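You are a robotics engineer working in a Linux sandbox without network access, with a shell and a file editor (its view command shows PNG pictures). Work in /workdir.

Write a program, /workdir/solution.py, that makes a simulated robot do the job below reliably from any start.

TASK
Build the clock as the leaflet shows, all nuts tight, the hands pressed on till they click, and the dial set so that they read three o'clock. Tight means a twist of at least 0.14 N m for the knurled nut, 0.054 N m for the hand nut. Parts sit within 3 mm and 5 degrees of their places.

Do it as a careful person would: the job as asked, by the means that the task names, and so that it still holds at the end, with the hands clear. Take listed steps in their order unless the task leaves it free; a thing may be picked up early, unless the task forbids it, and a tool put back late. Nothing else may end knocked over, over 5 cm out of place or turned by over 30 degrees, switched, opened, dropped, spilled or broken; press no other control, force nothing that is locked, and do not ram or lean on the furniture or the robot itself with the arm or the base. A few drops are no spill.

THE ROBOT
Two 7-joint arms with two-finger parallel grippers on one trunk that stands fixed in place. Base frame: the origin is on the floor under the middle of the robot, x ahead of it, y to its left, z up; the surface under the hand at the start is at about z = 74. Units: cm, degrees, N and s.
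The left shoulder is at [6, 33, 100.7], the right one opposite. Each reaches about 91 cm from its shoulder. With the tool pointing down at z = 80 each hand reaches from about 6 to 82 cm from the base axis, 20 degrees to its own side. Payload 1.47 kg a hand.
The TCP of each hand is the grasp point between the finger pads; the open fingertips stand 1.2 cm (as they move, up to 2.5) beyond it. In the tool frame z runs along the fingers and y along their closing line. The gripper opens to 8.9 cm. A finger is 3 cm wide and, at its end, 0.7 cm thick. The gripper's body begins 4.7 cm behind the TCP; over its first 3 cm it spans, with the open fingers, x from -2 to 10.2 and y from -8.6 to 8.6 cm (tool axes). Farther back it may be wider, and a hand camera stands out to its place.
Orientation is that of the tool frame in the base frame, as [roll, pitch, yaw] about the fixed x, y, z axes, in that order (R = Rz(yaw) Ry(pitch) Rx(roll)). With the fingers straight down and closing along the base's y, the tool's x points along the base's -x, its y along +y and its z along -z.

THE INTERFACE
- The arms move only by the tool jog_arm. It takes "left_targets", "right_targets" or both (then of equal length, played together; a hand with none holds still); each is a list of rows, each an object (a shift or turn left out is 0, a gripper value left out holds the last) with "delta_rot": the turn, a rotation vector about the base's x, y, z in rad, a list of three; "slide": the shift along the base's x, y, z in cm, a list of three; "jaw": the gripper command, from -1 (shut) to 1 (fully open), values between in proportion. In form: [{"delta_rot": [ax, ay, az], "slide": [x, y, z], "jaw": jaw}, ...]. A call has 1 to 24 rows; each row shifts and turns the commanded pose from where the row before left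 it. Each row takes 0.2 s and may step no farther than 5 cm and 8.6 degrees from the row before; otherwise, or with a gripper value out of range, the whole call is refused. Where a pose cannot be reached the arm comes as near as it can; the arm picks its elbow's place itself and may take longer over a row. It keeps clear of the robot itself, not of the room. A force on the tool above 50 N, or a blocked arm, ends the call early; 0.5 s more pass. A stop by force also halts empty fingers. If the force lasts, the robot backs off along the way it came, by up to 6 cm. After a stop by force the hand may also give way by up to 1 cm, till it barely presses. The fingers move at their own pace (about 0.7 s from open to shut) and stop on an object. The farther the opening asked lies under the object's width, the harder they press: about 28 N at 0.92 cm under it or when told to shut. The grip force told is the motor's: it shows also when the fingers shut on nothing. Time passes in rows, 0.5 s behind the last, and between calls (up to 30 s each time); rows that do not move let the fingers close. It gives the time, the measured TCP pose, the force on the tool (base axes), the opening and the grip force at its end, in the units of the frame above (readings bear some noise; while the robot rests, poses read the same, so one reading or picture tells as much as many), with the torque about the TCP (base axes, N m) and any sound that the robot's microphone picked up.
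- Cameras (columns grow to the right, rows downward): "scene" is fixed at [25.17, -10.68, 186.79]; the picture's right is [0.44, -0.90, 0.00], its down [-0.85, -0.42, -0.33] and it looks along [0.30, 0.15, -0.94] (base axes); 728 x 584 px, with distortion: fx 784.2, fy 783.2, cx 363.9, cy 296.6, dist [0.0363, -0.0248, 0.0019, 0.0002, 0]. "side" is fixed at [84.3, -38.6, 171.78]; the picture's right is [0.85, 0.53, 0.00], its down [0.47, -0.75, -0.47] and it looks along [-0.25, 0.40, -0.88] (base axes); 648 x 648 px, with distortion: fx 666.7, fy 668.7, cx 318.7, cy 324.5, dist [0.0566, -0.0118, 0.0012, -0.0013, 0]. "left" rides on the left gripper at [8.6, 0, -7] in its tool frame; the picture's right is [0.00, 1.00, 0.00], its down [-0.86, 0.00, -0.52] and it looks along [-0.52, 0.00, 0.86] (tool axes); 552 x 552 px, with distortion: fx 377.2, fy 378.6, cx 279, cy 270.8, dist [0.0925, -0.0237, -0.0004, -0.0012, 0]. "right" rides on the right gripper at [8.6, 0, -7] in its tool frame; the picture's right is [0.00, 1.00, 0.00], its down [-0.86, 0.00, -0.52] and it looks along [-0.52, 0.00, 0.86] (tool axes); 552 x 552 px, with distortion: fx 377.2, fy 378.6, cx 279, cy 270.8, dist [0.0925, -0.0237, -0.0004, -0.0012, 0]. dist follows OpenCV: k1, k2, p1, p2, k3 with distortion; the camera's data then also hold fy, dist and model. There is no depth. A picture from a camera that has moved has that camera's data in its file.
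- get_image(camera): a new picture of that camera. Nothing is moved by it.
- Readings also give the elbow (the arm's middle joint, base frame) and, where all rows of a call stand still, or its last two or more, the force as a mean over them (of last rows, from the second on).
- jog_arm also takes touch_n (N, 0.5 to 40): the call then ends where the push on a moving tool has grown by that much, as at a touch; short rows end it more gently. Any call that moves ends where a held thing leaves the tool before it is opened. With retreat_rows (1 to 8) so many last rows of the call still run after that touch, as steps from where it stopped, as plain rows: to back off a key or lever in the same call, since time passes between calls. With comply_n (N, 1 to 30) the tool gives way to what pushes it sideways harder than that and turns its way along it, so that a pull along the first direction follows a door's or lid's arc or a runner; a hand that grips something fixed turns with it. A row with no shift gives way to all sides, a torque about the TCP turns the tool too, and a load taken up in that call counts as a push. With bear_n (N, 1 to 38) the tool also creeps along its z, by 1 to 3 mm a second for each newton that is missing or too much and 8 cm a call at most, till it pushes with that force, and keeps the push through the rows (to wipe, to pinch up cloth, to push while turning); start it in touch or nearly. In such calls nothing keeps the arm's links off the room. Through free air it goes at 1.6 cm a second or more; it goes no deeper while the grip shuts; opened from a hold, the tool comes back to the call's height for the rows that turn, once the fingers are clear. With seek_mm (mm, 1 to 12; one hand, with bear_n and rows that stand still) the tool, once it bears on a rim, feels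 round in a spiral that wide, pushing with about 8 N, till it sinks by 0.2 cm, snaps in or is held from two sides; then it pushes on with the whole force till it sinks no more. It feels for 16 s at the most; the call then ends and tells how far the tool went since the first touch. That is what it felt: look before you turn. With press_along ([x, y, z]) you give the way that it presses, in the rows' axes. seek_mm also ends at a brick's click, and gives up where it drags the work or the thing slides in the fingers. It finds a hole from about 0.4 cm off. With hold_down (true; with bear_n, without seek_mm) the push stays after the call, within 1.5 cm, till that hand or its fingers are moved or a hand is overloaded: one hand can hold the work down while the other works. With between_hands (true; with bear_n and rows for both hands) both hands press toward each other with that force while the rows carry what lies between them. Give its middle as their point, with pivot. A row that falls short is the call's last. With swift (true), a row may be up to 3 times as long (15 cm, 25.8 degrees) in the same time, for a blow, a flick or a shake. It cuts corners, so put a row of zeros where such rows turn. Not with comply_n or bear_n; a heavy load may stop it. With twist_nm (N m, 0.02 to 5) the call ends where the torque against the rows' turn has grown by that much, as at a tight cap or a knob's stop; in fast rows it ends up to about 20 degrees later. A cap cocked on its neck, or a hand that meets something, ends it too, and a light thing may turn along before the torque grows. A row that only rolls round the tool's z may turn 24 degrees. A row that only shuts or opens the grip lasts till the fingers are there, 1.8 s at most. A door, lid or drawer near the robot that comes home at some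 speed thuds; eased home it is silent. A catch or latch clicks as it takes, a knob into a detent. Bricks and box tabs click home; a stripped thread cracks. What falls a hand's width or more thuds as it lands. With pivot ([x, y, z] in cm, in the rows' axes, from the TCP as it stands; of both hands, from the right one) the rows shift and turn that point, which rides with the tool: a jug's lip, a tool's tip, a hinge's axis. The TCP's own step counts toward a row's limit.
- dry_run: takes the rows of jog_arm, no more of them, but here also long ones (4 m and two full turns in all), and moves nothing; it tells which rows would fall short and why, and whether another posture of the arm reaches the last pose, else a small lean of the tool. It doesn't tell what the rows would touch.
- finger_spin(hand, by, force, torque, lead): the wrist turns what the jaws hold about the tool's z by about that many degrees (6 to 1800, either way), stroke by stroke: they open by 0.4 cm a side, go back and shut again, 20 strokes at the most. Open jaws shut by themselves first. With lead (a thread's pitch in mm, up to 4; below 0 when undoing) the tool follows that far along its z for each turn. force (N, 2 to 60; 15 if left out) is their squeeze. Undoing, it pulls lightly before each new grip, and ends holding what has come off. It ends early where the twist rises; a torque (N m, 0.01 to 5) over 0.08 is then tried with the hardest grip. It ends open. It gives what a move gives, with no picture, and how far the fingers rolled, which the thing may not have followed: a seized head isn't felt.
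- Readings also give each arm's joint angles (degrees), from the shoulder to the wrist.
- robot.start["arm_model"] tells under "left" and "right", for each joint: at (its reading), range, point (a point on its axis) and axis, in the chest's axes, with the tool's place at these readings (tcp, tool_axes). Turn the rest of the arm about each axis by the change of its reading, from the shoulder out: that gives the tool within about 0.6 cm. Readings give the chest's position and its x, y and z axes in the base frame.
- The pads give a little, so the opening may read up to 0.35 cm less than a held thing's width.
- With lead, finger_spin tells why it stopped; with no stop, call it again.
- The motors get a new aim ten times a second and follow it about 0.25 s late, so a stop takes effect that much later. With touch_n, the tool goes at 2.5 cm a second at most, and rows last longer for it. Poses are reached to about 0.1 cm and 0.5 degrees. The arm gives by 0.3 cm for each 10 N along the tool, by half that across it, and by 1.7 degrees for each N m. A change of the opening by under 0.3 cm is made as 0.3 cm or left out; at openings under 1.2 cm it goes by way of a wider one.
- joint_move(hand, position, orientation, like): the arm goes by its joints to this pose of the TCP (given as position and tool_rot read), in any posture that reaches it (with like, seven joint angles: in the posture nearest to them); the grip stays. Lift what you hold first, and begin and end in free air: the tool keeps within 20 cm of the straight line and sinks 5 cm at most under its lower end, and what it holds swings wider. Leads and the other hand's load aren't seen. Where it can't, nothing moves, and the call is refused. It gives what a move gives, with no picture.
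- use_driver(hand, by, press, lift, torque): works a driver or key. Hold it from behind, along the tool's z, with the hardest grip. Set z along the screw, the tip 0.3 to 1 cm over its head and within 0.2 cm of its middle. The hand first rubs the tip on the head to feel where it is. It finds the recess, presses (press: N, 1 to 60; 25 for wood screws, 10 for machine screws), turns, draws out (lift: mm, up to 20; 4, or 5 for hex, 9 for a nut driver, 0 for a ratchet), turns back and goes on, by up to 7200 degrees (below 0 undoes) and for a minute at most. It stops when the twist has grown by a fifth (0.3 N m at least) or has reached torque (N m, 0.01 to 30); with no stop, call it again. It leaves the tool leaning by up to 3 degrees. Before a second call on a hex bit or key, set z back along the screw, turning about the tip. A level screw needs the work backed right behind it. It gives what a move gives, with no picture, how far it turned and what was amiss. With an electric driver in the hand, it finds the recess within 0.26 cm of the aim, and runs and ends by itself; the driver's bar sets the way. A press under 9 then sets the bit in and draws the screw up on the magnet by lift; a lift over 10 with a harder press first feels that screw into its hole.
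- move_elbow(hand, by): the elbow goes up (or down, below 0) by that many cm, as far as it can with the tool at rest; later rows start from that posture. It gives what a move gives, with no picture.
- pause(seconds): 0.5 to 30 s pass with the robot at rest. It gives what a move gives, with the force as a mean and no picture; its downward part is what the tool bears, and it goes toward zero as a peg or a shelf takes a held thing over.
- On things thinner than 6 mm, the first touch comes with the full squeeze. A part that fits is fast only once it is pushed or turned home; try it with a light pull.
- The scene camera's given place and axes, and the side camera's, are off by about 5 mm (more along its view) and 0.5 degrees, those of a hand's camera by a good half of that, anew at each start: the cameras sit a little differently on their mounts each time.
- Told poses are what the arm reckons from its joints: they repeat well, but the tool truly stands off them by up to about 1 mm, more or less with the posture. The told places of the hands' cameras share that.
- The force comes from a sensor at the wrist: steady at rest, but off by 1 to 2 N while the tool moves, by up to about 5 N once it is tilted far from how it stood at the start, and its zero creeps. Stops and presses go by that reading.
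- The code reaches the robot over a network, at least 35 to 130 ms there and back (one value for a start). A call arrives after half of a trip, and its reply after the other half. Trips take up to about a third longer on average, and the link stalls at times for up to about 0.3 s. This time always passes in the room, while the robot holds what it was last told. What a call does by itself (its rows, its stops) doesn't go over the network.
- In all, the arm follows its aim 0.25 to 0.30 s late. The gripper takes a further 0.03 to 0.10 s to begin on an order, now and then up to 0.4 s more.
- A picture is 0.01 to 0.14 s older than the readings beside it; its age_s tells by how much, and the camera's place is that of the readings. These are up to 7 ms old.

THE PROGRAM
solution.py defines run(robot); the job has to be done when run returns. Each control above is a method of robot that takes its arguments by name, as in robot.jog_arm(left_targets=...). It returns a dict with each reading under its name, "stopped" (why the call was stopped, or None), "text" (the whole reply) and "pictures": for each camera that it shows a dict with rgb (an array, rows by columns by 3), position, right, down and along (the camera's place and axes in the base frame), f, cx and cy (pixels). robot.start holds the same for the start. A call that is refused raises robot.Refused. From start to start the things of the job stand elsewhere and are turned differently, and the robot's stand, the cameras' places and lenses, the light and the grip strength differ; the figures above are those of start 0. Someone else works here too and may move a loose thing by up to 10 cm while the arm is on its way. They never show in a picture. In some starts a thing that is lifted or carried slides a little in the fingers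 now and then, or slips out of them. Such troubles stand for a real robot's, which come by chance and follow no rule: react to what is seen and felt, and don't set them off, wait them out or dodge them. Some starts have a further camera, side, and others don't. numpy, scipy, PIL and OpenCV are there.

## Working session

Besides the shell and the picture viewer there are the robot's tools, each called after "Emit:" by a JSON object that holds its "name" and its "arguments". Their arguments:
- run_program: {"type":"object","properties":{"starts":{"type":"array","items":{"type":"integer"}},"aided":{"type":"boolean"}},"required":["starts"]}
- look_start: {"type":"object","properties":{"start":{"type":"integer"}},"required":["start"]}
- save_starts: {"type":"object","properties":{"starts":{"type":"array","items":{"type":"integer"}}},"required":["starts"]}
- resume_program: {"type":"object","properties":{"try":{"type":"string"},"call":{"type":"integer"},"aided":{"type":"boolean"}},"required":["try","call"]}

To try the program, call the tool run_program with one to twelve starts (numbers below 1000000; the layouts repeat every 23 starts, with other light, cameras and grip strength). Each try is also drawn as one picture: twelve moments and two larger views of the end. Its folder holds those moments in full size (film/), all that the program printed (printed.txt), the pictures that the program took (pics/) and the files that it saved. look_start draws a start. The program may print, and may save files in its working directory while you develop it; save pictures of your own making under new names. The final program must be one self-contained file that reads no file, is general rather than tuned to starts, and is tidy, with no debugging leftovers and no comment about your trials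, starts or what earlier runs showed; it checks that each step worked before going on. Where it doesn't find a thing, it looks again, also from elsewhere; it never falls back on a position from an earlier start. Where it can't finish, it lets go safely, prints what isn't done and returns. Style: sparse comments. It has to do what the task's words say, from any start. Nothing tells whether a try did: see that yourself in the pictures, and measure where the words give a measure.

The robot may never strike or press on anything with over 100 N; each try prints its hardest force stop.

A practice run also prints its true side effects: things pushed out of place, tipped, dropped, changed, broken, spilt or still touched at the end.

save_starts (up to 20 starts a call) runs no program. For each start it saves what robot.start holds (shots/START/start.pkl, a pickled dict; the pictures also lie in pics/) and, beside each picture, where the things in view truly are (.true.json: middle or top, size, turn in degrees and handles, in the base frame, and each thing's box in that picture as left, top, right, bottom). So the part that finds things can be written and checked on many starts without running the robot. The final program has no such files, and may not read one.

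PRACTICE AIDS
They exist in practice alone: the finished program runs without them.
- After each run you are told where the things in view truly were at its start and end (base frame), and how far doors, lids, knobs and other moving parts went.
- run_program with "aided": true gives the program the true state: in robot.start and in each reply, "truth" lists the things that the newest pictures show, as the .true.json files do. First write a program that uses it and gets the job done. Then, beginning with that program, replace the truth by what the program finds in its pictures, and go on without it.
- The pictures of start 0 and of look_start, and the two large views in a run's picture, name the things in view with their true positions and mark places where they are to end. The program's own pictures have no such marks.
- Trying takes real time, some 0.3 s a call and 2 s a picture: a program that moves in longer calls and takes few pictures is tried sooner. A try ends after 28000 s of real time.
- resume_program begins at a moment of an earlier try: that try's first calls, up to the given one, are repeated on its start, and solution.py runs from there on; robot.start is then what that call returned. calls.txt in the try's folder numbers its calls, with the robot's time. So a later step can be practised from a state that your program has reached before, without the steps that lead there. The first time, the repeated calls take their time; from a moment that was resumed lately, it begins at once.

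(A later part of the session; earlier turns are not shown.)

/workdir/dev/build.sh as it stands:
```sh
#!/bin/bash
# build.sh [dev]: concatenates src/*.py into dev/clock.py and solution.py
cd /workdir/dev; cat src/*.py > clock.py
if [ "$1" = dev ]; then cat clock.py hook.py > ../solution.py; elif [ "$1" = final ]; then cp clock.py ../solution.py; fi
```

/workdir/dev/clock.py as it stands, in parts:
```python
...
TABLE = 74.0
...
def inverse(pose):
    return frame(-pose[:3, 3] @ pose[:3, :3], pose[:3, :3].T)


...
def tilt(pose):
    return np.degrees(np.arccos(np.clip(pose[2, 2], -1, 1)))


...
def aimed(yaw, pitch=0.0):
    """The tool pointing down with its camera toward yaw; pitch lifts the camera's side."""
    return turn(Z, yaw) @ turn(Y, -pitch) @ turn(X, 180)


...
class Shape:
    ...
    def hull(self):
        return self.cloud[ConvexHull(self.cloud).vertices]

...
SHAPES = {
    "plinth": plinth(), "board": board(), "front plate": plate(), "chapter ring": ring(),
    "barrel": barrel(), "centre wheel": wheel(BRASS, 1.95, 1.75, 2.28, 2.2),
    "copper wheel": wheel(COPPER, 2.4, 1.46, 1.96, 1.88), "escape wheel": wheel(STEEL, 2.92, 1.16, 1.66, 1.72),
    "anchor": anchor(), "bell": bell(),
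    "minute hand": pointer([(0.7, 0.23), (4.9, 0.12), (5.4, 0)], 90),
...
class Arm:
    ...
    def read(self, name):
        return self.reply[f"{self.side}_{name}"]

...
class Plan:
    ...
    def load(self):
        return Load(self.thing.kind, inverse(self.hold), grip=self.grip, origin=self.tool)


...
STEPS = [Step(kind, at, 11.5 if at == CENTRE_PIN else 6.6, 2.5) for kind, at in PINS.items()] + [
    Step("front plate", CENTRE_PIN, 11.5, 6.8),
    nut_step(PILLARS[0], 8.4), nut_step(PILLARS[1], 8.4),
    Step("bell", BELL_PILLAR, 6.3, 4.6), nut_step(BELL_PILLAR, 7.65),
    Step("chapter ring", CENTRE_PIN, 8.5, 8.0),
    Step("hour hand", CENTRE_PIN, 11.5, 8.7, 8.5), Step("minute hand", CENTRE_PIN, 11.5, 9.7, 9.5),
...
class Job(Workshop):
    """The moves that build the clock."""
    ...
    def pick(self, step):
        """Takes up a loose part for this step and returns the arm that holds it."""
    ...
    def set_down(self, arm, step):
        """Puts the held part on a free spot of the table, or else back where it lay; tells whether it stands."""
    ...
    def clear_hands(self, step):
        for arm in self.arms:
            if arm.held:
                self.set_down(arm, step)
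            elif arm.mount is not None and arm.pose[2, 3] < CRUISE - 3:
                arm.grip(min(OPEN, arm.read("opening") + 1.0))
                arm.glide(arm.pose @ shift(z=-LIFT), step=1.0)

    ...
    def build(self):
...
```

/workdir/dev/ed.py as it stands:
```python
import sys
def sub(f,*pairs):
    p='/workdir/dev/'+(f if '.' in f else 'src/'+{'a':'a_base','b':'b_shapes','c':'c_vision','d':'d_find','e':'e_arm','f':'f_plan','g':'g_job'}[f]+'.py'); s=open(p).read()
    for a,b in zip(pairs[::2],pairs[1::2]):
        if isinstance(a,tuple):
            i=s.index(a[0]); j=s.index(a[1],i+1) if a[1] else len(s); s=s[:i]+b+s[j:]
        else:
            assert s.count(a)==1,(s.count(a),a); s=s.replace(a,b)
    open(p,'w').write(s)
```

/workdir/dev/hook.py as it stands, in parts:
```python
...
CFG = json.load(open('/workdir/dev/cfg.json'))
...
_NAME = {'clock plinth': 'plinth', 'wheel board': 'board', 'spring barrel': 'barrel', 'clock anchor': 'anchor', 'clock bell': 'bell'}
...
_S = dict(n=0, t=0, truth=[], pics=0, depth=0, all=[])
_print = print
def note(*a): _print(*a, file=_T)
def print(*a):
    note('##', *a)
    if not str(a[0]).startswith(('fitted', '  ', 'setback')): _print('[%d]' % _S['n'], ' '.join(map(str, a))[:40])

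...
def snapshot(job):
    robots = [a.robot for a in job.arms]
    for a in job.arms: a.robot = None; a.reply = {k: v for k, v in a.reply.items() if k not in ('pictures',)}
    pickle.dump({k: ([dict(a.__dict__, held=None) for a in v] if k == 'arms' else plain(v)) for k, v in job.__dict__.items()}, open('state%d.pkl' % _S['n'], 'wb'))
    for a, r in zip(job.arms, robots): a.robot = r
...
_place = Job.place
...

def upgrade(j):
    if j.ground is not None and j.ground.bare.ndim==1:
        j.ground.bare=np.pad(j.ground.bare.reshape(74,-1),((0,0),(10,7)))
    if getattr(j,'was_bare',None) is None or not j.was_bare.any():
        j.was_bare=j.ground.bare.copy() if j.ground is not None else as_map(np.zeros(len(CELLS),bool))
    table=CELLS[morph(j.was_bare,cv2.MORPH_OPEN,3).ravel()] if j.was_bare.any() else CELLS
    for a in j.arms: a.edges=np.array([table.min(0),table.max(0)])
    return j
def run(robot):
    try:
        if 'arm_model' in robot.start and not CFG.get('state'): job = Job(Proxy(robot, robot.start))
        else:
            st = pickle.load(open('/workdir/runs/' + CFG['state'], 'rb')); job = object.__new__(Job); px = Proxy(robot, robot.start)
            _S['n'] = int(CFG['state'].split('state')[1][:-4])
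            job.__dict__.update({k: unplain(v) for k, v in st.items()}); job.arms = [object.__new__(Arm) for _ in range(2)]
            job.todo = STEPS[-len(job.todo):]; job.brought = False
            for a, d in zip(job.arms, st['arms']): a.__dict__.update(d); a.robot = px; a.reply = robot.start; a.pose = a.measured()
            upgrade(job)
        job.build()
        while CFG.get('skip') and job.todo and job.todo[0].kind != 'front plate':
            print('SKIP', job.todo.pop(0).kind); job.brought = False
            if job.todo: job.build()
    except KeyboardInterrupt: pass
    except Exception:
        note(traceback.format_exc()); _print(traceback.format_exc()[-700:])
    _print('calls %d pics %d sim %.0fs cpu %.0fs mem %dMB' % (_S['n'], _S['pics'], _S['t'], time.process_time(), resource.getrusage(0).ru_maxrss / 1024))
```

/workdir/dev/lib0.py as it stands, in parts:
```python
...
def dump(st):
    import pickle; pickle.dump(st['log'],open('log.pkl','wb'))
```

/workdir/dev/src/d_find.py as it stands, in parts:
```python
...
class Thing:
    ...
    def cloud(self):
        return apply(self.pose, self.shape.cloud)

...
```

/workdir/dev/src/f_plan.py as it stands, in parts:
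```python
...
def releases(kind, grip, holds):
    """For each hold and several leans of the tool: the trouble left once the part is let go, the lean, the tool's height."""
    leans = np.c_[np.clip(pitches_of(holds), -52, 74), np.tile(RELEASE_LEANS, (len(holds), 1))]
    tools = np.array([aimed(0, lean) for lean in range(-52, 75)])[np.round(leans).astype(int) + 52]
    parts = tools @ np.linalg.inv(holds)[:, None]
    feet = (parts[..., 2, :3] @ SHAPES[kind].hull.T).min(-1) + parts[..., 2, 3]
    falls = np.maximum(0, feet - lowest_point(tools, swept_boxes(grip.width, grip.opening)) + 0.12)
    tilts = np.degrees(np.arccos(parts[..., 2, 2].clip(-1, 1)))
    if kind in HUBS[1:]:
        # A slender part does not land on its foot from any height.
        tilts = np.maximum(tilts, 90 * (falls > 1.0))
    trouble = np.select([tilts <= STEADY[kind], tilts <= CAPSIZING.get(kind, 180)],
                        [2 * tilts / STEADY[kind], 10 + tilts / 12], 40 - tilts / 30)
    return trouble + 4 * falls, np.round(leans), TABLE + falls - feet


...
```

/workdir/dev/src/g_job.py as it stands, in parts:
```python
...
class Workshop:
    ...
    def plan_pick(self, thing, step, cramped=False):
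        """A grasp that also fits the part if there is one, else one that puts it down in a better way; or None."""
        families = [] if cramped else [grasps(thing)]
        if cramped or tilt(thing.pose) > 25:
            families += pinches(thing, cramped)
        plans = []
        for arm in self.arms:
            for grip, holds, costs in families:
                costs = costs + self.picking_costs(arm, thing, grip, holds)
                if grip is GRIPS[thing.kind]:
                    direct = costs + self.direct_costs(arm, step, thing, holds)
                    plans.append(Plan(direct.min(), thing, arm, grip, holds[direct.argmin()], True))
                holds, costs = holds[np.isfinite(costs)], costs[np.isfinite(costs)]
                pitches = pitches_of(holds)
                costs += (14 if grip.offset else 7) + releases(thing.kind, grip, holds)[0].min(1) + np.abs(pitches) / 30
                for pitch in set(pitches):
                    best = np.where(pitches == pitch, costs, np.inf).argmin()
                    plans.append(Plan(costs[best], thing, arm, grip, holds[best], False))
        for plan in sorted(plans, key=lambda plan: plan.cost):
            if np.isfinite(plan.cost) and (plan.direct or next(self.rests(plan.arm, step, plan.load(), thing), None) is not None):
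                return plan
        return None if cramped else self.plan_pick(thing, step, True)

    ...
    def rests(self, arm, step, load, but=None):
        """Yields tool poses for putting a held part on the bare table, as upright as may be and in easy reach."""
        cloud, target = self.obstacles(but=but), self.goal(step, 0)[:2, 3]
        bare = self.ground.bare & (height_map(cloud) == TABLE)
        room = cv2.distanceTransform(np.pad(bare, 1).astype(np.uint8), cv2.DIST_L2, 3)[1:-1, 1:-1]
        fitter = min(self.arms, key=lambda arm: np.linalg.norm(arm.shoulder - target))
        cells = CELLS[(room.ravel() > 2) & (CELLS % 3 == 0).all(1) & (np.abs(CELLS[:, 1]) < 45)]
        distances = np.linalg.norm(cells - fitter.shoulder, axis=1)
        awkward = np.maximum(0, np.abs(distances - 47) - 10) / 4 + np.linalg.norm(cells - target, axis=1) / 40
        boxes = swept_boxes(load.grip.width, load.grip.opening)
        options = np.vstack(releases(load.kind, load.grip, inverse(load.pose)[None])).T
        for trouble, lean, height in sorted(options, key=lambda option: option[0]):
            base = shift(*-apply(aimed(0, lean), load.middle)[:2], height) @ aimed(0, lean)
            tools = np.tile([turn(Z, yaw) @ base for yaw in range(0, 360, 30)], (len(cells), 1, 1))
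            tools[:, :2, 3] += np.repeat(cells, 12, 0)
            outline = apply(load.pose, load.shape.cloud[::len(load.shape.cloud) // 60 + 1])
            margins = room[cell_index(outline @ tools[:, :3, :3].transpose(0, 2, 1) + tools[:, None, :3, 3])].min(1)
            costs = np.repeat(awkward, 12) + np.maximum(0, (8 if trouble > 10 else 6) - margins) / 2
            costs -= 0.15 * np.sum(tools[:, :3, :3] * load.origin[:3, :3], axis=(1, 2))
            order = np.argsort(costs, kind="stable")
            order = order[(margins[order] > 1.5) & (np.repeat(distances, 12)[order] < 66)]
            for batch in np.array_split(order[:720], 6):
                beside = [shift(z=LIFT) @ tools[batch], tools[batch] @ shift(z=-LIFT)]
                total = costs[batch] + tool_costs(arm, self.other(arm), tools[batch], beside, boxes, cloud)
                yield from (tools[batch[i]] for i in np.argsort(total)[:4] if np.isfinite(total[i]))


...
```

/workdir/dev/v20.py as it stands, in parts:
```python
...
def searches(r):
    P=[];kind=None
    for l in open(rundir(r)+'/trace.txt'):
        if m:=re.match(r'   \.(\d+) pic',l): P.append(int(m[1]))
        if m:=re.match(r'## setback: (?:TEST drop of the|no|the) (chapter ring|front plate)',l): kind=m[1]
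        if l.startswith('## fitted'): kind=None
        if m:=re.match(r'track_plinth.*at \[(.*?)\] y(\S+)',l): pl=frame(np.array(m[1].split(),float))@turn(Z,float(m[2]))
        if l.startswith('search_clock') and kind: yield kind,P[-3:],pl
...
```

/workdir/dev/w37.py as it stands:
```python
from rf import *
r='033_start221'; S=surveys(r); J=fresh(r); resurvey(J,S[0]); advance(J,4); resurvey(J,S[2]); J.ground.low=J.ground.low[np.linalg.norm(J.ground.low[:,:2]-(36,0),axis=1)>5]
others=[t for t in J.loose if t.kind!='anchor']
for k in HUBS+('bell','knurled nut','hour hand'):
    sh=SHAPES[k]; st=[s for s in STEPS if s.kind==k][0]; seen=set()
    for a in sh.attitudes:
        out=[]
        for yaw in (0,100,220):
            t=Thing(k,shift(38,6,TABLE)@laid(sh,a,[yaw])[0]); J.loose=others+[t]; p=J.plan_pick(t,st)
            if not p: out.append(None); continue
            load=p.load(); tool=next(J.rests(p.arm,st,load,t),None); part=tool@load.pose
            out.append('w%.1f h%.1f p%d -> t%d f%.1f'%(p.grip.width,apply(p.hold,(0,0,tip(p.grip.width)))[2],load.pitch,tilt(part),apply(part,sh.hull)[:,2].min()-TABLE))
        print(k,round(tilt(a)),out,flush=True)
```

```bash
cd /workdir/dev; python - <<'E'
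from ed import sub
sub('f','''    tools = np.array([aimed(0, lean) for lean in range(-52, 75)])[np.round(leans).astype(int) + 52]
''','''    distinct = np.unique(leans)
    tools = np.reshape([aimed(0, lean) for lean in distinct], (-1, 4, 4))[np.searchsorted(distinct, leans)]
''','np.round(leans), TABLE','leans, TABLE')
open('src/d_find.py','a').write('''
    def explain(self, thing):
        """What lies within a thing's outline is that thing."""
        self.low = self.low[cKDTree(thing.cloud()[:, :2]).query(self.low[:, :2])[0] > 0.4]
''')
E
./build.sh; time OMP_NUM_THREADS=1 python w37.py > /tmp/att1.txt 2>&1; diff /tmp/att0.txt /tmp/att1.txt | grep '^>'
```

```text
> barrel 121 ['w5.4 h-0.1 p-60 -> t31 f0.0', 'w5.4 h0.3 p90 -> t34 f0.0', 'w5.4 h0.3 p90 -> t34 f0.0']
> copper wheel 126 ['w3.8 h2.4 p100 -> t38 f0.0', 'w3.8 h2.4 p100 -> t38 f0.0', 'w3.8 h2.4 p100 -> t38 f0.0']
> escape wheel 131 ['w3.2 h2.9 p100 -> t30 f0.0', 'w3.2 h2.9 p100 -> t30 f0.0', 'w3.2 h2.9 p100 -> t30 f0.0']
> escape wheel 180 ['w3.2 h3.2 p150 -> t88 f0.0', 'w3.2 h3.2 p150 -> t88 f0.0', 'w3.2 h3.2 p150 -> t88 f0.0']
> anchor 86 ['w0.5 h2.6 p70 -> t0 f0.0', 'w0.5 h2.6 p70 -> t0 f0.0', 'w0.5 h2.6 p70 -> t0 f0.0']
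> anchor 142 ['w0.5 h3.0 p120 -> t45 f0.0', 'w1.2 h0.2 p-90 -> t70 f0.0', 'w0.5 h3.0 p120 -> t45 f0.0']
> anchor 86 ['w0.5 h2.5 p60 -> t0 f0.0', 'w0.5 h2.5 p60 -> t0 f0.0', 'w1.2 h4.8 p80 -> t6 f0.0']
> anchor 131 ['w1.2 h2.2 p130 -> t68 f0.0', 'w1.2 h2.2 p130 -> t68 f0.0', 'w1.2 h2.2 p130 -> t68 f0.0']
> anchor 147 ['w1.2 h1.6 p140 -> t78 f0.0', 'w1.2 h2.2 p130 -> t60 f0.1', 'w1.2 h2.2 p130 -> t60 f0.1']
> anchor 180 ['w1.2 h1.6 p140 -> t78 f0.0', 'w1.2 h1.6 p140 -> t78 f0.0', 'w1.2 h1.6 p140 -> t78 f0.0']
> bell 180 ['w4.7 h-0.7 p-110 -> t57 f4.1', 'w4.7 h-0.7 p-110 -> t57 f4.1', 'w4.7 h-0.7 p-110 -> t57 f4.1']
> knurled nut 90 ['w2.2 h1.6 p80 -> t18 f0.0', 'w2.2 h1.6 p80 -> t18 f0.0', 'w2.2 h1.6 p80 -> t18 f0.0']
> knurled nut 180 ['w2.2 h-0.4 p-120 -> t99 f0.3', 'w2.2 h-0.4 p-120 -> t99 f0.3', 'w2.2 h-0.4 p-120 -> t99 f0.3']
> hour hand 136 ['w1.4 h-1.1 p-80 -> t51 f0.0', 'w1.4 h-1.1 p-90 -> t47 f1.9', 'w1.4 h-1.0 p-80 -> t45 f0.1']
> hour hand 136 ['w1.4 h-0.9 p110 -> t48 f0.3', 'w1.4 h-1.0 p-80 -> t45 f0.1', 'w1.4 h1.9 p130 -> t60 f0.0']
> hour hand 90 ['w1.4 h1.7 p90 -> t28 f0.0', 'w1.4 h1.7 p90 -> t28 f0.0', 'w1.4 h1.7 p90 -> t28 f0.0']
> hour hand 180 ['w1.4 h0.6 p170 -> t100 f0.0', 'w1.4 h0.2 p150 -> t80 f-0.0', 'w1.4 h0.2 p150 -> t80 f-0.0']
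real	2m14.947s
user	2m10.074s
sys	0m0.999s
```

```bash
cd /workdir/dev; python - <<'E'
from ed import sub
sub('f','''    """For each hold and several leans of the tool: the trouble left once the part is let go, the lean, the tool's height."""
''','''    """Ways to put a part down with each hold, best first: the trouble that is left, the tool's lean and its height."""
''','''    return trouble + 4 * falls, leans, TABLE + falls - feet
''','''    order = np.argsort(trouble + 4 * falls, kind="stable")
    return np.take_along_axis(np.dstack([trouble + falls, leans, TABLE + falls - feet]), order[..., None], 1)
''')
sub('g','releases(thing.kind, grip, holds)[0].min(1)','releases(thing.kind, grip, holds)[:, 0, 0]',
'''        options = np.vstack(releases(load.kind, load.grip, inverse(load.pose)[None])).T
        for trouble, lean, height in sorted(options, key=lambda option: option[0]):
''','''        for trouble, lean, height in releases(load.kind, load.grip, inverse(load.pose)[None])[0]:
''')
sub('w37.py',"('bell','knurled nut','hour hand')","('bell','knurled nut','hand nut','hour hand','minute hand')")
E
./build.sh; (OMP_NUM_THREADS=1 python w37.py > /tmp/att1.txt 2>&1 &
mkdir -p /tmp/o32; cp old/final_032.py /tmp/o32/clock.py; cp w37.py rf.py rv.py /tmp/o32/; cd /tmp/o32; sed -i '1i import sys; sys.path.append("/workdir/dev")' w37.py; OMP_NUM_THREADS=1 python w37.py > /tmp/att0.txt 2>&1; wait); paste -d'\n' /tmp/att0.txt /tmp/att1.txt | sed "s/'//g; s/ f-\?[0-9.]*//g" | awk 'NR%2{a=$0;next} a!=$0{print "- "a; print "+ "$0}'
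```

```text
- copper wheel 126 [w3.8 h1.3 p90 -> t28, w3.8 h2.4 p100 -> t38, w3.8 h2.4 p100 -> t38]
+ copper wheel 126 [w3.8 h2.4 p100 -> t38, w3.8 h2.4 p100 -> t38, w3.8 h2.4 p100 -> t38]
- escape wheel 131 [w1.6 h0.0 p90 -> t90, w3.2 h2.9 p100 -> t30, w3.2 h2.9 p100 -> t30]
+ escape wheel 131 [w3.2 h2.9 p100 -> t30, w3.2 h2.9 p100 -> t30, w3.2 h2.9 p100 -> t30]
- anchor 86 [w1.2 h-0.2 p70 -> t0, w1.2 h-0.2 p70 -> t0, w1.2 h-0.2 p70 -> t0]
+ anchor 86 [w0.5 h2.6 p70 -> t0, w0.5 h2.6 p70 -> t0, w0.5 h2.6 p70 -> t0]
- anchor 142 [w1.2 h0.3 p100 -> t70, w1.2 h0.3 p100 -> t70, w1.2 h0.3 p100 -> t70]
+ anchor 142 [w0.5 h3.0 p120 -> t45, w1.2 h0.3 p100 -> t70, w0.5 h3.0 p120 -> t45]
- anchor 86 [w1.2 h-0.2 p70 -> t0, w1.2 h-0.2 p70 -> t0, w1.2 h-0.2 p70 -> t0]
+ anchor 86 [w0.5 h2.5 p60 -> t0, w0.5 h2.5 p60 -> t0, w1.2 h4.8 p80 -> t6]
- anchor 131 [w1.2 h0.2 p90 -> t28, w1.2 h0.5 p110 -> t80, w1.2 h0.3 p100 -> t38]
+ anchor 131 [w1.2 h0.2 p-70 -> t49, w1.2 h2.2 p130 -> t68, w1.2 h2.2 p130 -> t68]
- anchor 147 [w1.2 h0.6 p120 -> t74, w1.2 h0.5 p110 -> t80, w1.2 h0.5 p110 -> t80]
+ anchor 147 [w1.2 h2.2 p130 -> t60, w1.2 h2.2 p130 -> t60, w1.2 h2.2 p130 -> t60]
- anchor 180 [w1.2 h1.6 p140 -> t84, w1.2 h1.6 p140 -> t84, w1.2 h1.6 p140 -> t78]
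+ anchor 180 [w1.2 h1.6 p140 -> t78, w1.2 h1.6 p140 -> t78, w1.2 h1.6 p140 -> t78]
- knurled nut 90 [w2.2 h0.3 p70 -> t25, w2.2 h0.3 p70 -> t25, w2.2 h0.3 p70 -> t25]
+ knurled nut 90 [w2.2 h0.5 p90 -> t28, w2.2 h1.4 p80 -> t18, w2.2 h1.4 p80 -> t18]
- knurled nut 180 [w2.2 h0.4 p150 -> t95, w2.2 h0.4 p150 -> t95, w2.2 h0.4 p150 -> t95]
+ knurled nut 180 [w2.2 h0.6 p160 -> t98, w2.2 h0.6 p160 -> t98, w2.2 h0.6 p160 -> t98]
- hand nut 90 [w1.6 h0.3 p80 -> t35, w1.6 h0.3 p80 -> t35, w1.6 h0.3 p80 -> t35]
+ hand nut 90 [w1.6 h0.4 p90 -> t28, w1.6 h0.3 p80 -> t35, w1.6 h0.4 p90 -> t28]
- hand nut 180 [w1.6 h0.3 p150 -> t95, w1.6 h0.3 p150 -> t95, w1.6 h0.3 p150 -> t95]
+ hand nut 180 [w1.6 h0.5 p160 -> t98, w1.6 h0.5 p160 -> t98, w1.6 h0.5 p160 -> t98]
- hour hand 136 [w1.4 h-0.9 p110 -> t48, w1.4 h1.9 p130 -> t60, w1.4 h-0.9 p110 -> t48]
+ hour hand 136 [w1.4 h-0.9 p110 -> t48, w1.4 h-1.1 p-90 -> t47, w1.4 h-1.0 p-80 -> t45]
- hour hand 136 [w1.4 h-0.9 p110 -> t48, w1.4 h-0.9 p110 -> t48, w1.4 h1.9 p130 -> t60]
+ hour hand 136 [w1.4 h-0.9 p110 -> t48, w1.4 h-1.0 p-80 -> t45, w1.4 h1.9 p130 -> t60]
- hour hand 90 [w1.4 h0.8 p90 -> t45, w1.4 h-0.3 p70 -> t39, w1.4 h0.8 p90 -> t45]
+ hour hand 90 [w1.4 h1.7 p90 -> t28, w1.4 h1.7 p90 -> t28, w1.4 h1.7 p90 -> t28]
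- hour hand 180 [w1.4 h0.2 p150 -> t150, w1.4 h0.2 p150 -> t150, w1.4 h0.2 p150 -> t150]
+ hour hand 180 [w1.4 h0.6 p170 -> t100, w1.4 h0.2 p150 -> t80, w1.4 h0.2 p150 -> t80]
- minute hand 135 [w1.4 h1.9 p130 -> t60, w1.4 h-0.9 p110 -> t48, w1.4 h-0.9 p110 -> t48]
+ minute hand 135 [w1.4 h1.9 p130 -> t60, w1.4 h-1.1 p-80 -> t45, w1.4 h-1.1 p-80 -> t45]
- minute hand 90 [w1.4 h-0.3 p70 -> t39, w1.4 h0.8 p90 -> t45, w1.4 h0.8 p90 -> t45]
+ minute hand 90 [w1.4 h1.7 p90 -> t28, w1.4 h1.7 p90 -> t28, w1.4 h1.7 p90 -> t28]
- minute hand 180 [w1.4 h0.2 p150 -> t150, w1.4 h0.2 p150 -> t150, w1.4 h0.2 p150 -> t150]
+ minute hand 180 [w1.4 h0.2 p150 -> t76, w1.4 h0.6 p170 -> t96, w1.4 h0.2 p150 -> t76]
```

```bash
cd /workdir/dev
python -c "
from clock import *
for k in ('anchor','hour hand','minute hand'): print(k,[(i,round(tilt(a)),np.round(a[2,:3],2).tolist()) for i,a in enumerate(SHAPES[k].attitudes)])"
cat > bench.py <<'E'
# righting bench: lays a part in a given attitude, then lets the real code recover it
def bench(job):
    global releases
    os.makedirs('/tmp/claims', exist_ok=True)
    for idx in range(99):
        try: os.mkdir('/tmp/claims/%d' % idx); break
        except FileExistsError: pass
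    tests = CFG['right'][idx % len(CFG['right'])]
    real, real_direct = releases, Job.direct_costs
    def true_tilt(kind, near):
        C = [t for t in _S['all'][::-1] if _NAME.get(t['name'], t['name']) == kind]
        return min(C[:12], key=lambda t: np.linalg.norm(near - t['centre']))['tilt'] if C else -1
    job.survey(0)
    for kind, up in tests:
        up = np.array(up) / np.linalg.norm(up); step = [s for s in STEPS if s.kind == kind][0]
        job.todo = [step] + [s for s in STEPS if s is not step]; job.doubts = []; job.misses = []
        def fake(k, grip, holds):
            R = real(k, grip, holds); out = []
            for h, ways in zip(holds, R):
                parts = np.array([aimed(0, l) @ inverse(h) for l in ways[:, 1]])
                falls = ways[:, 2] - TABLE + (parts[:, 2, :3] @ SHAPES[k].hull.T).min(1) + parts[:, 2, 3]
                ang = np.degrees(np.arccos(np.clip(parts[:, 2, :3] @ up, -1, 1))) if SHAPES[k].period else np.abs([tilt(p) - np.degrees(np.arccos(up[2])) for p in parts])
                ways[:, 0] = ang / 3 + 2 * falls; out.append(ways[np.argsort(ways[:, 0])])
            return np.reshape(out, R.shape)
        releases = fake; Job.direct_costs = lambda s, arm, st, th, holds: np.full(len(holds), np.inf)
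        note('\n=== SABOTAGE', kind, up); got = []; mine = None
        for _ in range(4):
            try:
                allk = [t for t in job.loose if t.kind == kind]
                if mine is not None and allk: keep = min(allk, key=lambda t: np.linalg.norm(t.middle - mine)); job.loose = [t for t in job.loose if t.kind != kind or t is keep] ; job.ground.low = np.vstack([job.ground.low] + [t.cloud() for t in allk if t is not keep])
                arm = job.pick(step); job.set_down(arm, step); mine = job.loose[-1].middle
            except (Setback, ValueError) as e: note('## sab setback', e); job.clear_hands(step)
            job.survey(0)
            if mine is None: continue
            got.append(true_tilt(kind, mine))
            if abs(got[-1] - np.degrees(np.arccos(up[2]))) < 8: break
        releases, Job.direct_costs = real, real_direct
        note('\n=== RECOVER', kind, got, 'call', _S['n']); snapshot(job); n0 = _S['n']; ok = False; setbacks = 0; why = []
        class Done(Exception): pass
        def put_on(arm, step, yaw): raise Done(arm)
        job.put_on = put_on; real_survey = job.survey
        def only_mine():
            allk = [t for t in job.loose if t.kind == kind]
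            if len(allk) > 1 and mine is not None:
                keep = min(allk, key=lambda t: np.linalg.norm(t.middle - mine) - 30 * (tilt(t.pose) > 25)); job.loose = [t for t in job.loose if t.kind != kind or t is keep]
                job.ground.low = np.vstack([job.ground.low] + [t.cloud() for t in allk if t is not keep])
        def survey(v): real_survey(v); only_mine()
        job.survey = survey; only_mine()
        while setbacks < 5:
            try:
                if setbacks: job.clear_hands(step); job.survey(setbacks - 1)
                _place(job, step)
            except Done as d:
                arm = d.args[0]; ok = true_tilt(kind, (arm.pose @ arm.held.pose)[:3, 3]); note('## READY', ok)
                try: job.set_down(arm, step)
                except Setback as e: note(e)
                break
            except (Setback, ValueError) as e: note('## setback', e); why.append(str(e)[-18:]); setbacks += 1
        del job.put_on, job.survey
        _print(kind, 'want %.0f' % np.degrees(np.arccos(up[2])), 'got', got, '->', 'FAIL' if ok is False else 'ok t%s' % ok, 'calls %d-%d' % (n0, _S['n']), why)
        job.clear_hands(step)
        if ok is False or kind == 'knurled nut': job.survey(0)
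E
python - <<'E'
from ed import sub
sub('hook.py',"        job.build()\n        while CFG","        if CFG.get('right'): bench(job); raise KeyboardInterrupt\n        job.build()\n        while CFG",
"def upgrade(j):","exec(open('/workdir/dev/bench.py').read())\ndef upgrade(j):")
E
```

```text
anchor [(0, 55, [-0.79, 0.23, 0.57]), (1, 86, [-0.5, -0.86, 0.07]), (2, 54, [0.68, 0.44, 0.59]), (3, 142, [0.62, -0.0, -0.79]), (4, 54, [-0.53, 0.61, 0.59]), (5, 68, [0.0, 0.92, 0.38]), (6, 86, [0.31, -0.95, 0.07]), (7, 86, [0.75, -0.66, 0.07]), (8, 131, [0.0, 0.75, -0.66]), (9, 147, [-0.44, 0.33, -0.84]), (10, 180, [0.0, 0.0, -1.0])]
hour hand [(0, 136, [-0.25, 0.65, -0.72]), (1, 136, [-0.25, -0.65, -0.72]), (2, 90, [-0.14, 0.99, 0.0]), (3, 90, [0.89, 0.46, -0.0]), (4, 90, [0.57, 0.82, 0.0]), (5, 90, [-0.14, -0.99, 0.0]), (6, 90, [1.0, 0.0, 0.0]), (7, 90, [0.89, -0.46, -0.0]), (8, 180, [0.0, 0.0, -1.0]), (9, 90, [0.57, -0.82, 0.0])]
minute hand [(0, 135, [-0.69, -0.17, -0.7]), (1, 90, [-1.0, -0.1, 0.0]), (2, 90, [1.0, -0.1, 0.0]), (3, 90, [-0.75, 0.66, -0.0]), (4, 90, [0.12, 0.99, 0.0]), (5, 90, [-0.35, 0.94, -0.0]), (6, 90, [0.57, 0.82, 0.0]), (7, 180, [0.0, 0.0, -1.0]), (8, 90, [0.89, 0.46, -0.0])]
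```

```bash
cd /workdir/dev; rm -rf /tmp/claims; python - <<'E'
import json
B=[0,-1,.07]; U=[0,0,-1]
json.dump({'right':[
 [['anchor',B],['hour hand',U],['knurled nut',U],['barrel',[1,0,-.6]],['anchor',U]],
 [['anchor',B],['minute hand',U],['hand nut',U],['copper wheel',U],['anchor',[0,.75,-.66]]],
 [['anchor',B],['hour hand',[-.25,.65,-.72]],['minute hand',[-.69,-.17,-.7]],['escape wheel',U],['bell',U]],
 [['anchor',[.62,0,-.79]],['hour hand',U],['minute hand',U],['centre wheel',U],['barrel',U]]]},open('cfg.json','w'))
E
./build.sh dev; python -c "import ast;ast.parse(open('/workdir/solution.py').read());ast.parse(open('/workdir/dev/bench.py').read())"
```

```text
(no output)
```

Emit:
{"name": "run_program", "arguments": {"starts": [224,225,226,227], "aided": true}}

```text
start 224: the program ran to its end; ended at 1733 s after 866 calls; force stops 0; side effects: none; picture: runs/035_start224/film.png
truly, at the start (base frame, cm): clock plinth middle [61.4, -8.5, 79.7], turned -64.0 degrees; spring barrel middle [81.8, 23.4, 76.1], turned 94.0 degrees; centre wheel middle [34.0, 14.5, 76.1], turned -24.0 degrees; copper wheel middle [69.6, 13.2, 76.1], turned -86.0 degrees; escape wheel middle [41.5, 2.0, 76.1], turned 26.0 degrees; clock anchor middle [79.4, 37.1, 76.1], turned -145.0 degrees; front plate middle [45.7, -36.9, 76.1], turned -98.0 degrees; chapter ring middle [64.8, -30.8, 75.5], turned -95.0 degrees; clock bell middle [60.4, 20.4, 75.9], turned 45.0 degrees; knurled nut middle [72.7, 21.2, 74.6], turned 149.0 degrees; knurled nut middle [56.4, -46.1, 74.6], turned 63.0 degrees; hour hand middle [42.4, 13.2, 74.5], turned 73.0 degrees; minute hand middle [47.0, 40.6, 74.5], turned 36.0 degrees; hand nut middle [42.0, -14.7, 74.5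], turned 163.0 degrees; knurled nut middle [72.8, -45.4, 74.6], turned 84.0 degrees; plate rest middle [45.3, -33.0, 74.7], turned -79.0 degrees
truly, at the end (base frame, cm): clock plinth middle [61.4, -8.5, 79.7], turned -64.0 degrees; spring barrel middle [32.8, -6.2, 76.1], turned -79.0 degrees; centre wheel middle [34.0, 14.5, 76.1], turned -24.0 degrees; copper wheel middle [69.6, 13.2, 76.1], turned -86.0 degrees; escape wheel middle [43.5, -7.1, 75.8], turned -72.0 degrees; clock anchor middle [44.7, 6.3, 76.1], turned -120.0 degrees; front plate middle [45.7, -36.9, 76.1], turned -98.0 degrees; chapter ring middle [64.8, -30.8, 75.5], turned -95.0 degrees; clock bell middle [60.4, 20.4, 75.9], turned 45.0 degrees; knurled nut middle [72.7, 21.2, 74.6], turned 149.0 degrees; knurled nut middle [56.4, -46.1, 74.6], turned 63.0 degrees; hour hand middle [52.3, -21.9, 74.5], turned -30.0 degrees; minute hand middle [47.0, 40.6, 74.5], turned 36.0 degrees; hand nut middle [42.0, -14.7, 74.5], turned 163.0 degrees; knurled nut middle [48.0, -14.9, 74.6], turned -23.0 degrees; wheel board middle [56.8, 22.8, 75.2], turned -88.0 degrees
truly, parts that move: casket lid turns from 0 (shut) to 100 (open) degrees: -0 at the start, -0 to -0 on the way, -0 at the end
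anchor want 86 got [86] -> ok t1 calls 77-126 []
hour hand want 180 got [180] -> ok t0 calls 178-247 []
knurled nut want 180 got [90, 180] -> ok t0 calls 344-413 []
barrel want 121 got [119] -> ok t1 calls 490-529 []
anchor want 180 got [68, 68, 68, 68] -> ok t1 calls 720-864 ['out of the fingers', 'chor is to be seen', 'chor is to be seen']
calls 866 pics 273 sim 1733s cpu 634s mem 347MB

start 225: the program ran to its end; ended at 1899 s after 1031 calls; force stops 0; side effects: none; picture: runs/035_start225/film.png
truly, at the start (base frame, cm): clock plinth middle [37.1, -4.1, 79.7], turned -55.0 degrees; spring barrel middle [69.6, 19.8, 76.1], turned 137.0 degrees; centre wheel middle [78.0, 31.3, 76.1], turned -133.0 degrees; copper wheel middle [68.4, 32.0, 76.1], turned -149.0 degrees; escape wheel middle [60.0, -2.4, 76.1], turned 8.0 degrees; clock anchor middle [41.9, 27.7, 76.1], turned 174.0 degrees; front plate middle [42.2, -31.8, 76.0], turned -34.0 degrees; chapter ring middle [65.0, -30.7, 75.5], turned -94.0 degrees; clock bell middle [52.2, 32.1, 76.0], turned 26.0 degrees; knurled nut middle [71.2, -7.2, 74.6], turned 50.0 degrees; knurled nut middle [78.6, -22.0, 74.6], turned 164.0 degrees; hour hand middle [62.9, 40.0, 74.5], turned 71.0 degrees; minute hand middle [41.9, 34.7, 74.5], turned 48.0 degrees; hand nut middle [70.0, -17.6, 74.5], turned -112.0 degrees; plate rest middle [49.4, -28.3, 74.7], turned -88.0 degrees; ring rest middle [65.0, -30.7, 74.7], turned -80.0 degrees
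truly, at the end (base frame, cm): 
truly, parts that move: casket lid turns from 0 (shut) to 100 (open) degrees: -0 at the start, -0 to -0 on the way, -0 at the end
anchor want 86 got [86] -> ok t68 calls 77-152 [' where it was seen']
minute hand want 180 got [0, 180] -> ok t0 calls 252-327 []
hand nut want 180 got [90, 90, 180] -> ok t0 calls 475-545 []
copper wheel want 180 got [59, 125, 180] -> ok t179 calls 725-742 []
anchor want 131 got [0, 0, 0, 0] -> ok t0 calls 939-1029 []
calls 1031 pics 322 sim 1899s cpu 425s mem 341MB

start 226: the program ran to its end; ended at 1699 s after 960 calls; force stops 0; side effects: none; picture: runs/035_start226/film.png
truly, at the start (base frame, cm): clock plinth middle [55.2, 8.8, 79.7], turned -87.0 degrees; spring barrel middle [38.3, 40.1, 76.1], turned 108.0 degrees; centre wheel middle [70.0, 24.4, 76.1], turned 59.0 degrees; copper wheel middle [72.9, 40.7, 76.1], turned 37.0 degrees; escape wheel middle [71.4, 7.7, 76.1], turned -31.0 degrees; clock anchor middle [77.8, 49.1, 76.1], turned -150.0 degrees; front plate middle [79.5, -26.4, 75.6], turned 84.0 degrees; chapter ring middle [71.0, -22.4, 75.5], turned -81.0 degrees; clock bell middle [71.5, 15.2, 74.9], turned -12.0 degrees; knurled nut middle [70.3, 30.8, 74.6], turned 178.0 degrees; knurled nut middle [42.4, 5.6, 74.6], turned -25.0 degrees; hour hand middle [69.1, 51.7, 74.5], turned -3.0 degrees; minute hand middle [52.4, 58.6, 74.5], turned 0.0 degrees; hand nut middle [42.8, -0.8, 74.5], turned -142.0 degrees; knurled nut middle [61.8, -8.0, 74.6], turned -67.0 degrees; plate rest middle [50.1, -18.5, 74.7], turned -90.0 degrees
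truly, at the end (base frame, cm): clock plinth middle [55.2, 8.8, 79.7], turned -87.0 degrees; spring barrel middle [38.3, 40.1, 76.1], turned 108.0 degrees; centre wheel middle [70.0, 24.4, 76.1], turned 59.0 degrees; copper wheel middle [72.9, 40.7, 76.1], turned 37.0 degrees; escape wheel middle [33.0, -6.2, 76.1], turned -31.0 degrees; clock anchor middle [32.9, 3.1, 76.1], turned 150.0 degrees; front plate middle [79.5, -26.4, 75.6], turned 84.0 degrees; chapter ring middle [71.0, -22.4, 75.5], turned -81.0 degrees; clock bell middle [32.8, -18.2, 74.9], turned -136.0 degrees; knurled nut middle [70.3, 30.8, 74.6], turned 178.0 degrees; knurled nut middle [42.4, 5.6, 74.6], turned -25.0 degrees; hour hand middle [41.8, -10.4, 74.5], turned -90.0 degrees; minute hand middle [37.3, 16.7, 74.5], turned 46.0 degrees; hand nut middle [42.8, -0.8, 74.5], turned -142.0 degrees; knurled nut middle [61.8, -8.0, 74.6], turned -67.0 degrees; plate rest middle [50.1, -18.5, 74.7], turned -90.0 degrees
truly, parts that move: casket lid turns from 0 (shut) to 100 (open) degrees: -0 at the start, -0 to -0 on the way, -0 at the end
anchor want 86 got [86] -> ok t68 calls 120-171 []
hour hand want 136 got [0, 0, 0, 0] -> ok t0 calls 367-387 []
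minute hand want 135 got [0, 180, 90, 0] -> ok t0 calls 584-604 []
escape wheel want 180 got [131, 180] -> ok t0 calls 701-787 []
bell want 180 got [0, 180] -> ok t0 calls 883-958 [' where it was seen']
calls 960 pics 297 sim 1699s cpu 319s mem 340MB

start 227: the program ran to its end; ended at 2083 s after 1075 calls; force stops 0; side effects: none; picture: runs/035_start227/film.png
truly, at the start (base frame, cm): clock plinth middle [40.8, -4.1, 79.7], turned -95.0 degrees; spring barrel middle [69.3, 35.0, 76.1], turned 87.0 degrees; centre wheel middle [47.4, 24.7, 77.1], turned -133.0 degrees; copper wheel middle [55.8, -9.2, 76.1], turned -15.0 degrees; escape wheel middle [59.9, -1.7, 76.1], turned -112.0 degrees; clock anchor middle [68.2, 7.0, 76.1], turned 75.0 degrees; front plate middle [55.1, -49.8, 74.8], turned -18.0 degrees; chapter ring middle [63.2, -20.6, 75.5], turned -96.0 degrees; clock bell middle [85.8, 31.7, 74.9], turned 71.0 degrees; knurled nut middle [68.3, 13.5, 74.6], turned -45.0 degrees; knurled nut middle [49.9, -38.7, 74.6], turned 63.0 degrees; hour hand middle [54.6, 8.0, 74.5], turned 30.0 degrees; minute hand middle [65.9, 24.8, 74.5], turned 15.0 degrees; hand nut middle [54.7, -38.1, 74.5], turned -5.0 degrees; knurled nut middle [37.2, -19.7, 74.6], turned 112.0 degrees; plate rest middle [50.1, -28.5, 74.7], turned -90.0 degrees
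truly, at the end (base frame, cm): clock plinth middle [40.8, -4.1, 79.7], turned -95.0 degrees; spring barrel middle [42.0, 15.0, 76.1], turned 45.0 degrees; centre wheel middle [41.9, -38.0, 75.7], turned -91.0 degrees; copper wheel middle [55.8, -9.2, 76.1], turned -15.0 degrees; escape wheel middle [59.9, -1.7, 76.1], turned -112.0 degrees; clock anchor middle [41.7, -29.9, 76.1], turned -151.0 degrees; front plate middle [55.1, -49.8, 74.8], turned -18.0 degrees; chapter ring middle [63.2, -20.6, 75.5], turned -96.0 degrees; clock bell middle [85.8, 31.7, 74.9], turned 71.0 degrees; knurled nut middle [68.3, 13.5, 74.6], turned -45.0 degrees; knurled nut middle [49.9, -38.7, 74.6], turned 63.0 degrees; hour hand middle [33.2, 16.4, 74.5], turned 76.0 degrees; minute hand middle [62.4, -36.8, 74.5], turned 15.0 degrees; hand nut middle [54.7, -38.1, 74.5], turned -5.0 degrees; knurled nut middle [37.2, -19.7, 74.6], turned 112.0 degrees; wheel board middle [52.9, 30.0, 75.2], turned -80.0 degrees
truly, parts that move: casket lid turns from 0 (shut) to 100 (open) degrees: -0 at the start, -0 to -0 on the way, -0 at the end
anchor want 142 got [86, 128, 86, 86] -> ok t68 calls 223-301 [' where it was seen']
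hour hand want 180 got [0, 180] -> ok t0 calls 402-471 []
minute hand want 180 got [180] -> ok t0 calls 523-671 []
centre wheel want 180 got [124, 180] -> ok t175 calls 838-865 []
barrel want 180 got [120, 180] -> ok t0 calls 963-1073 ['out of the fingers']
calls 1075 pics 338 sim 2083s cpu 525s mem 369MB
```

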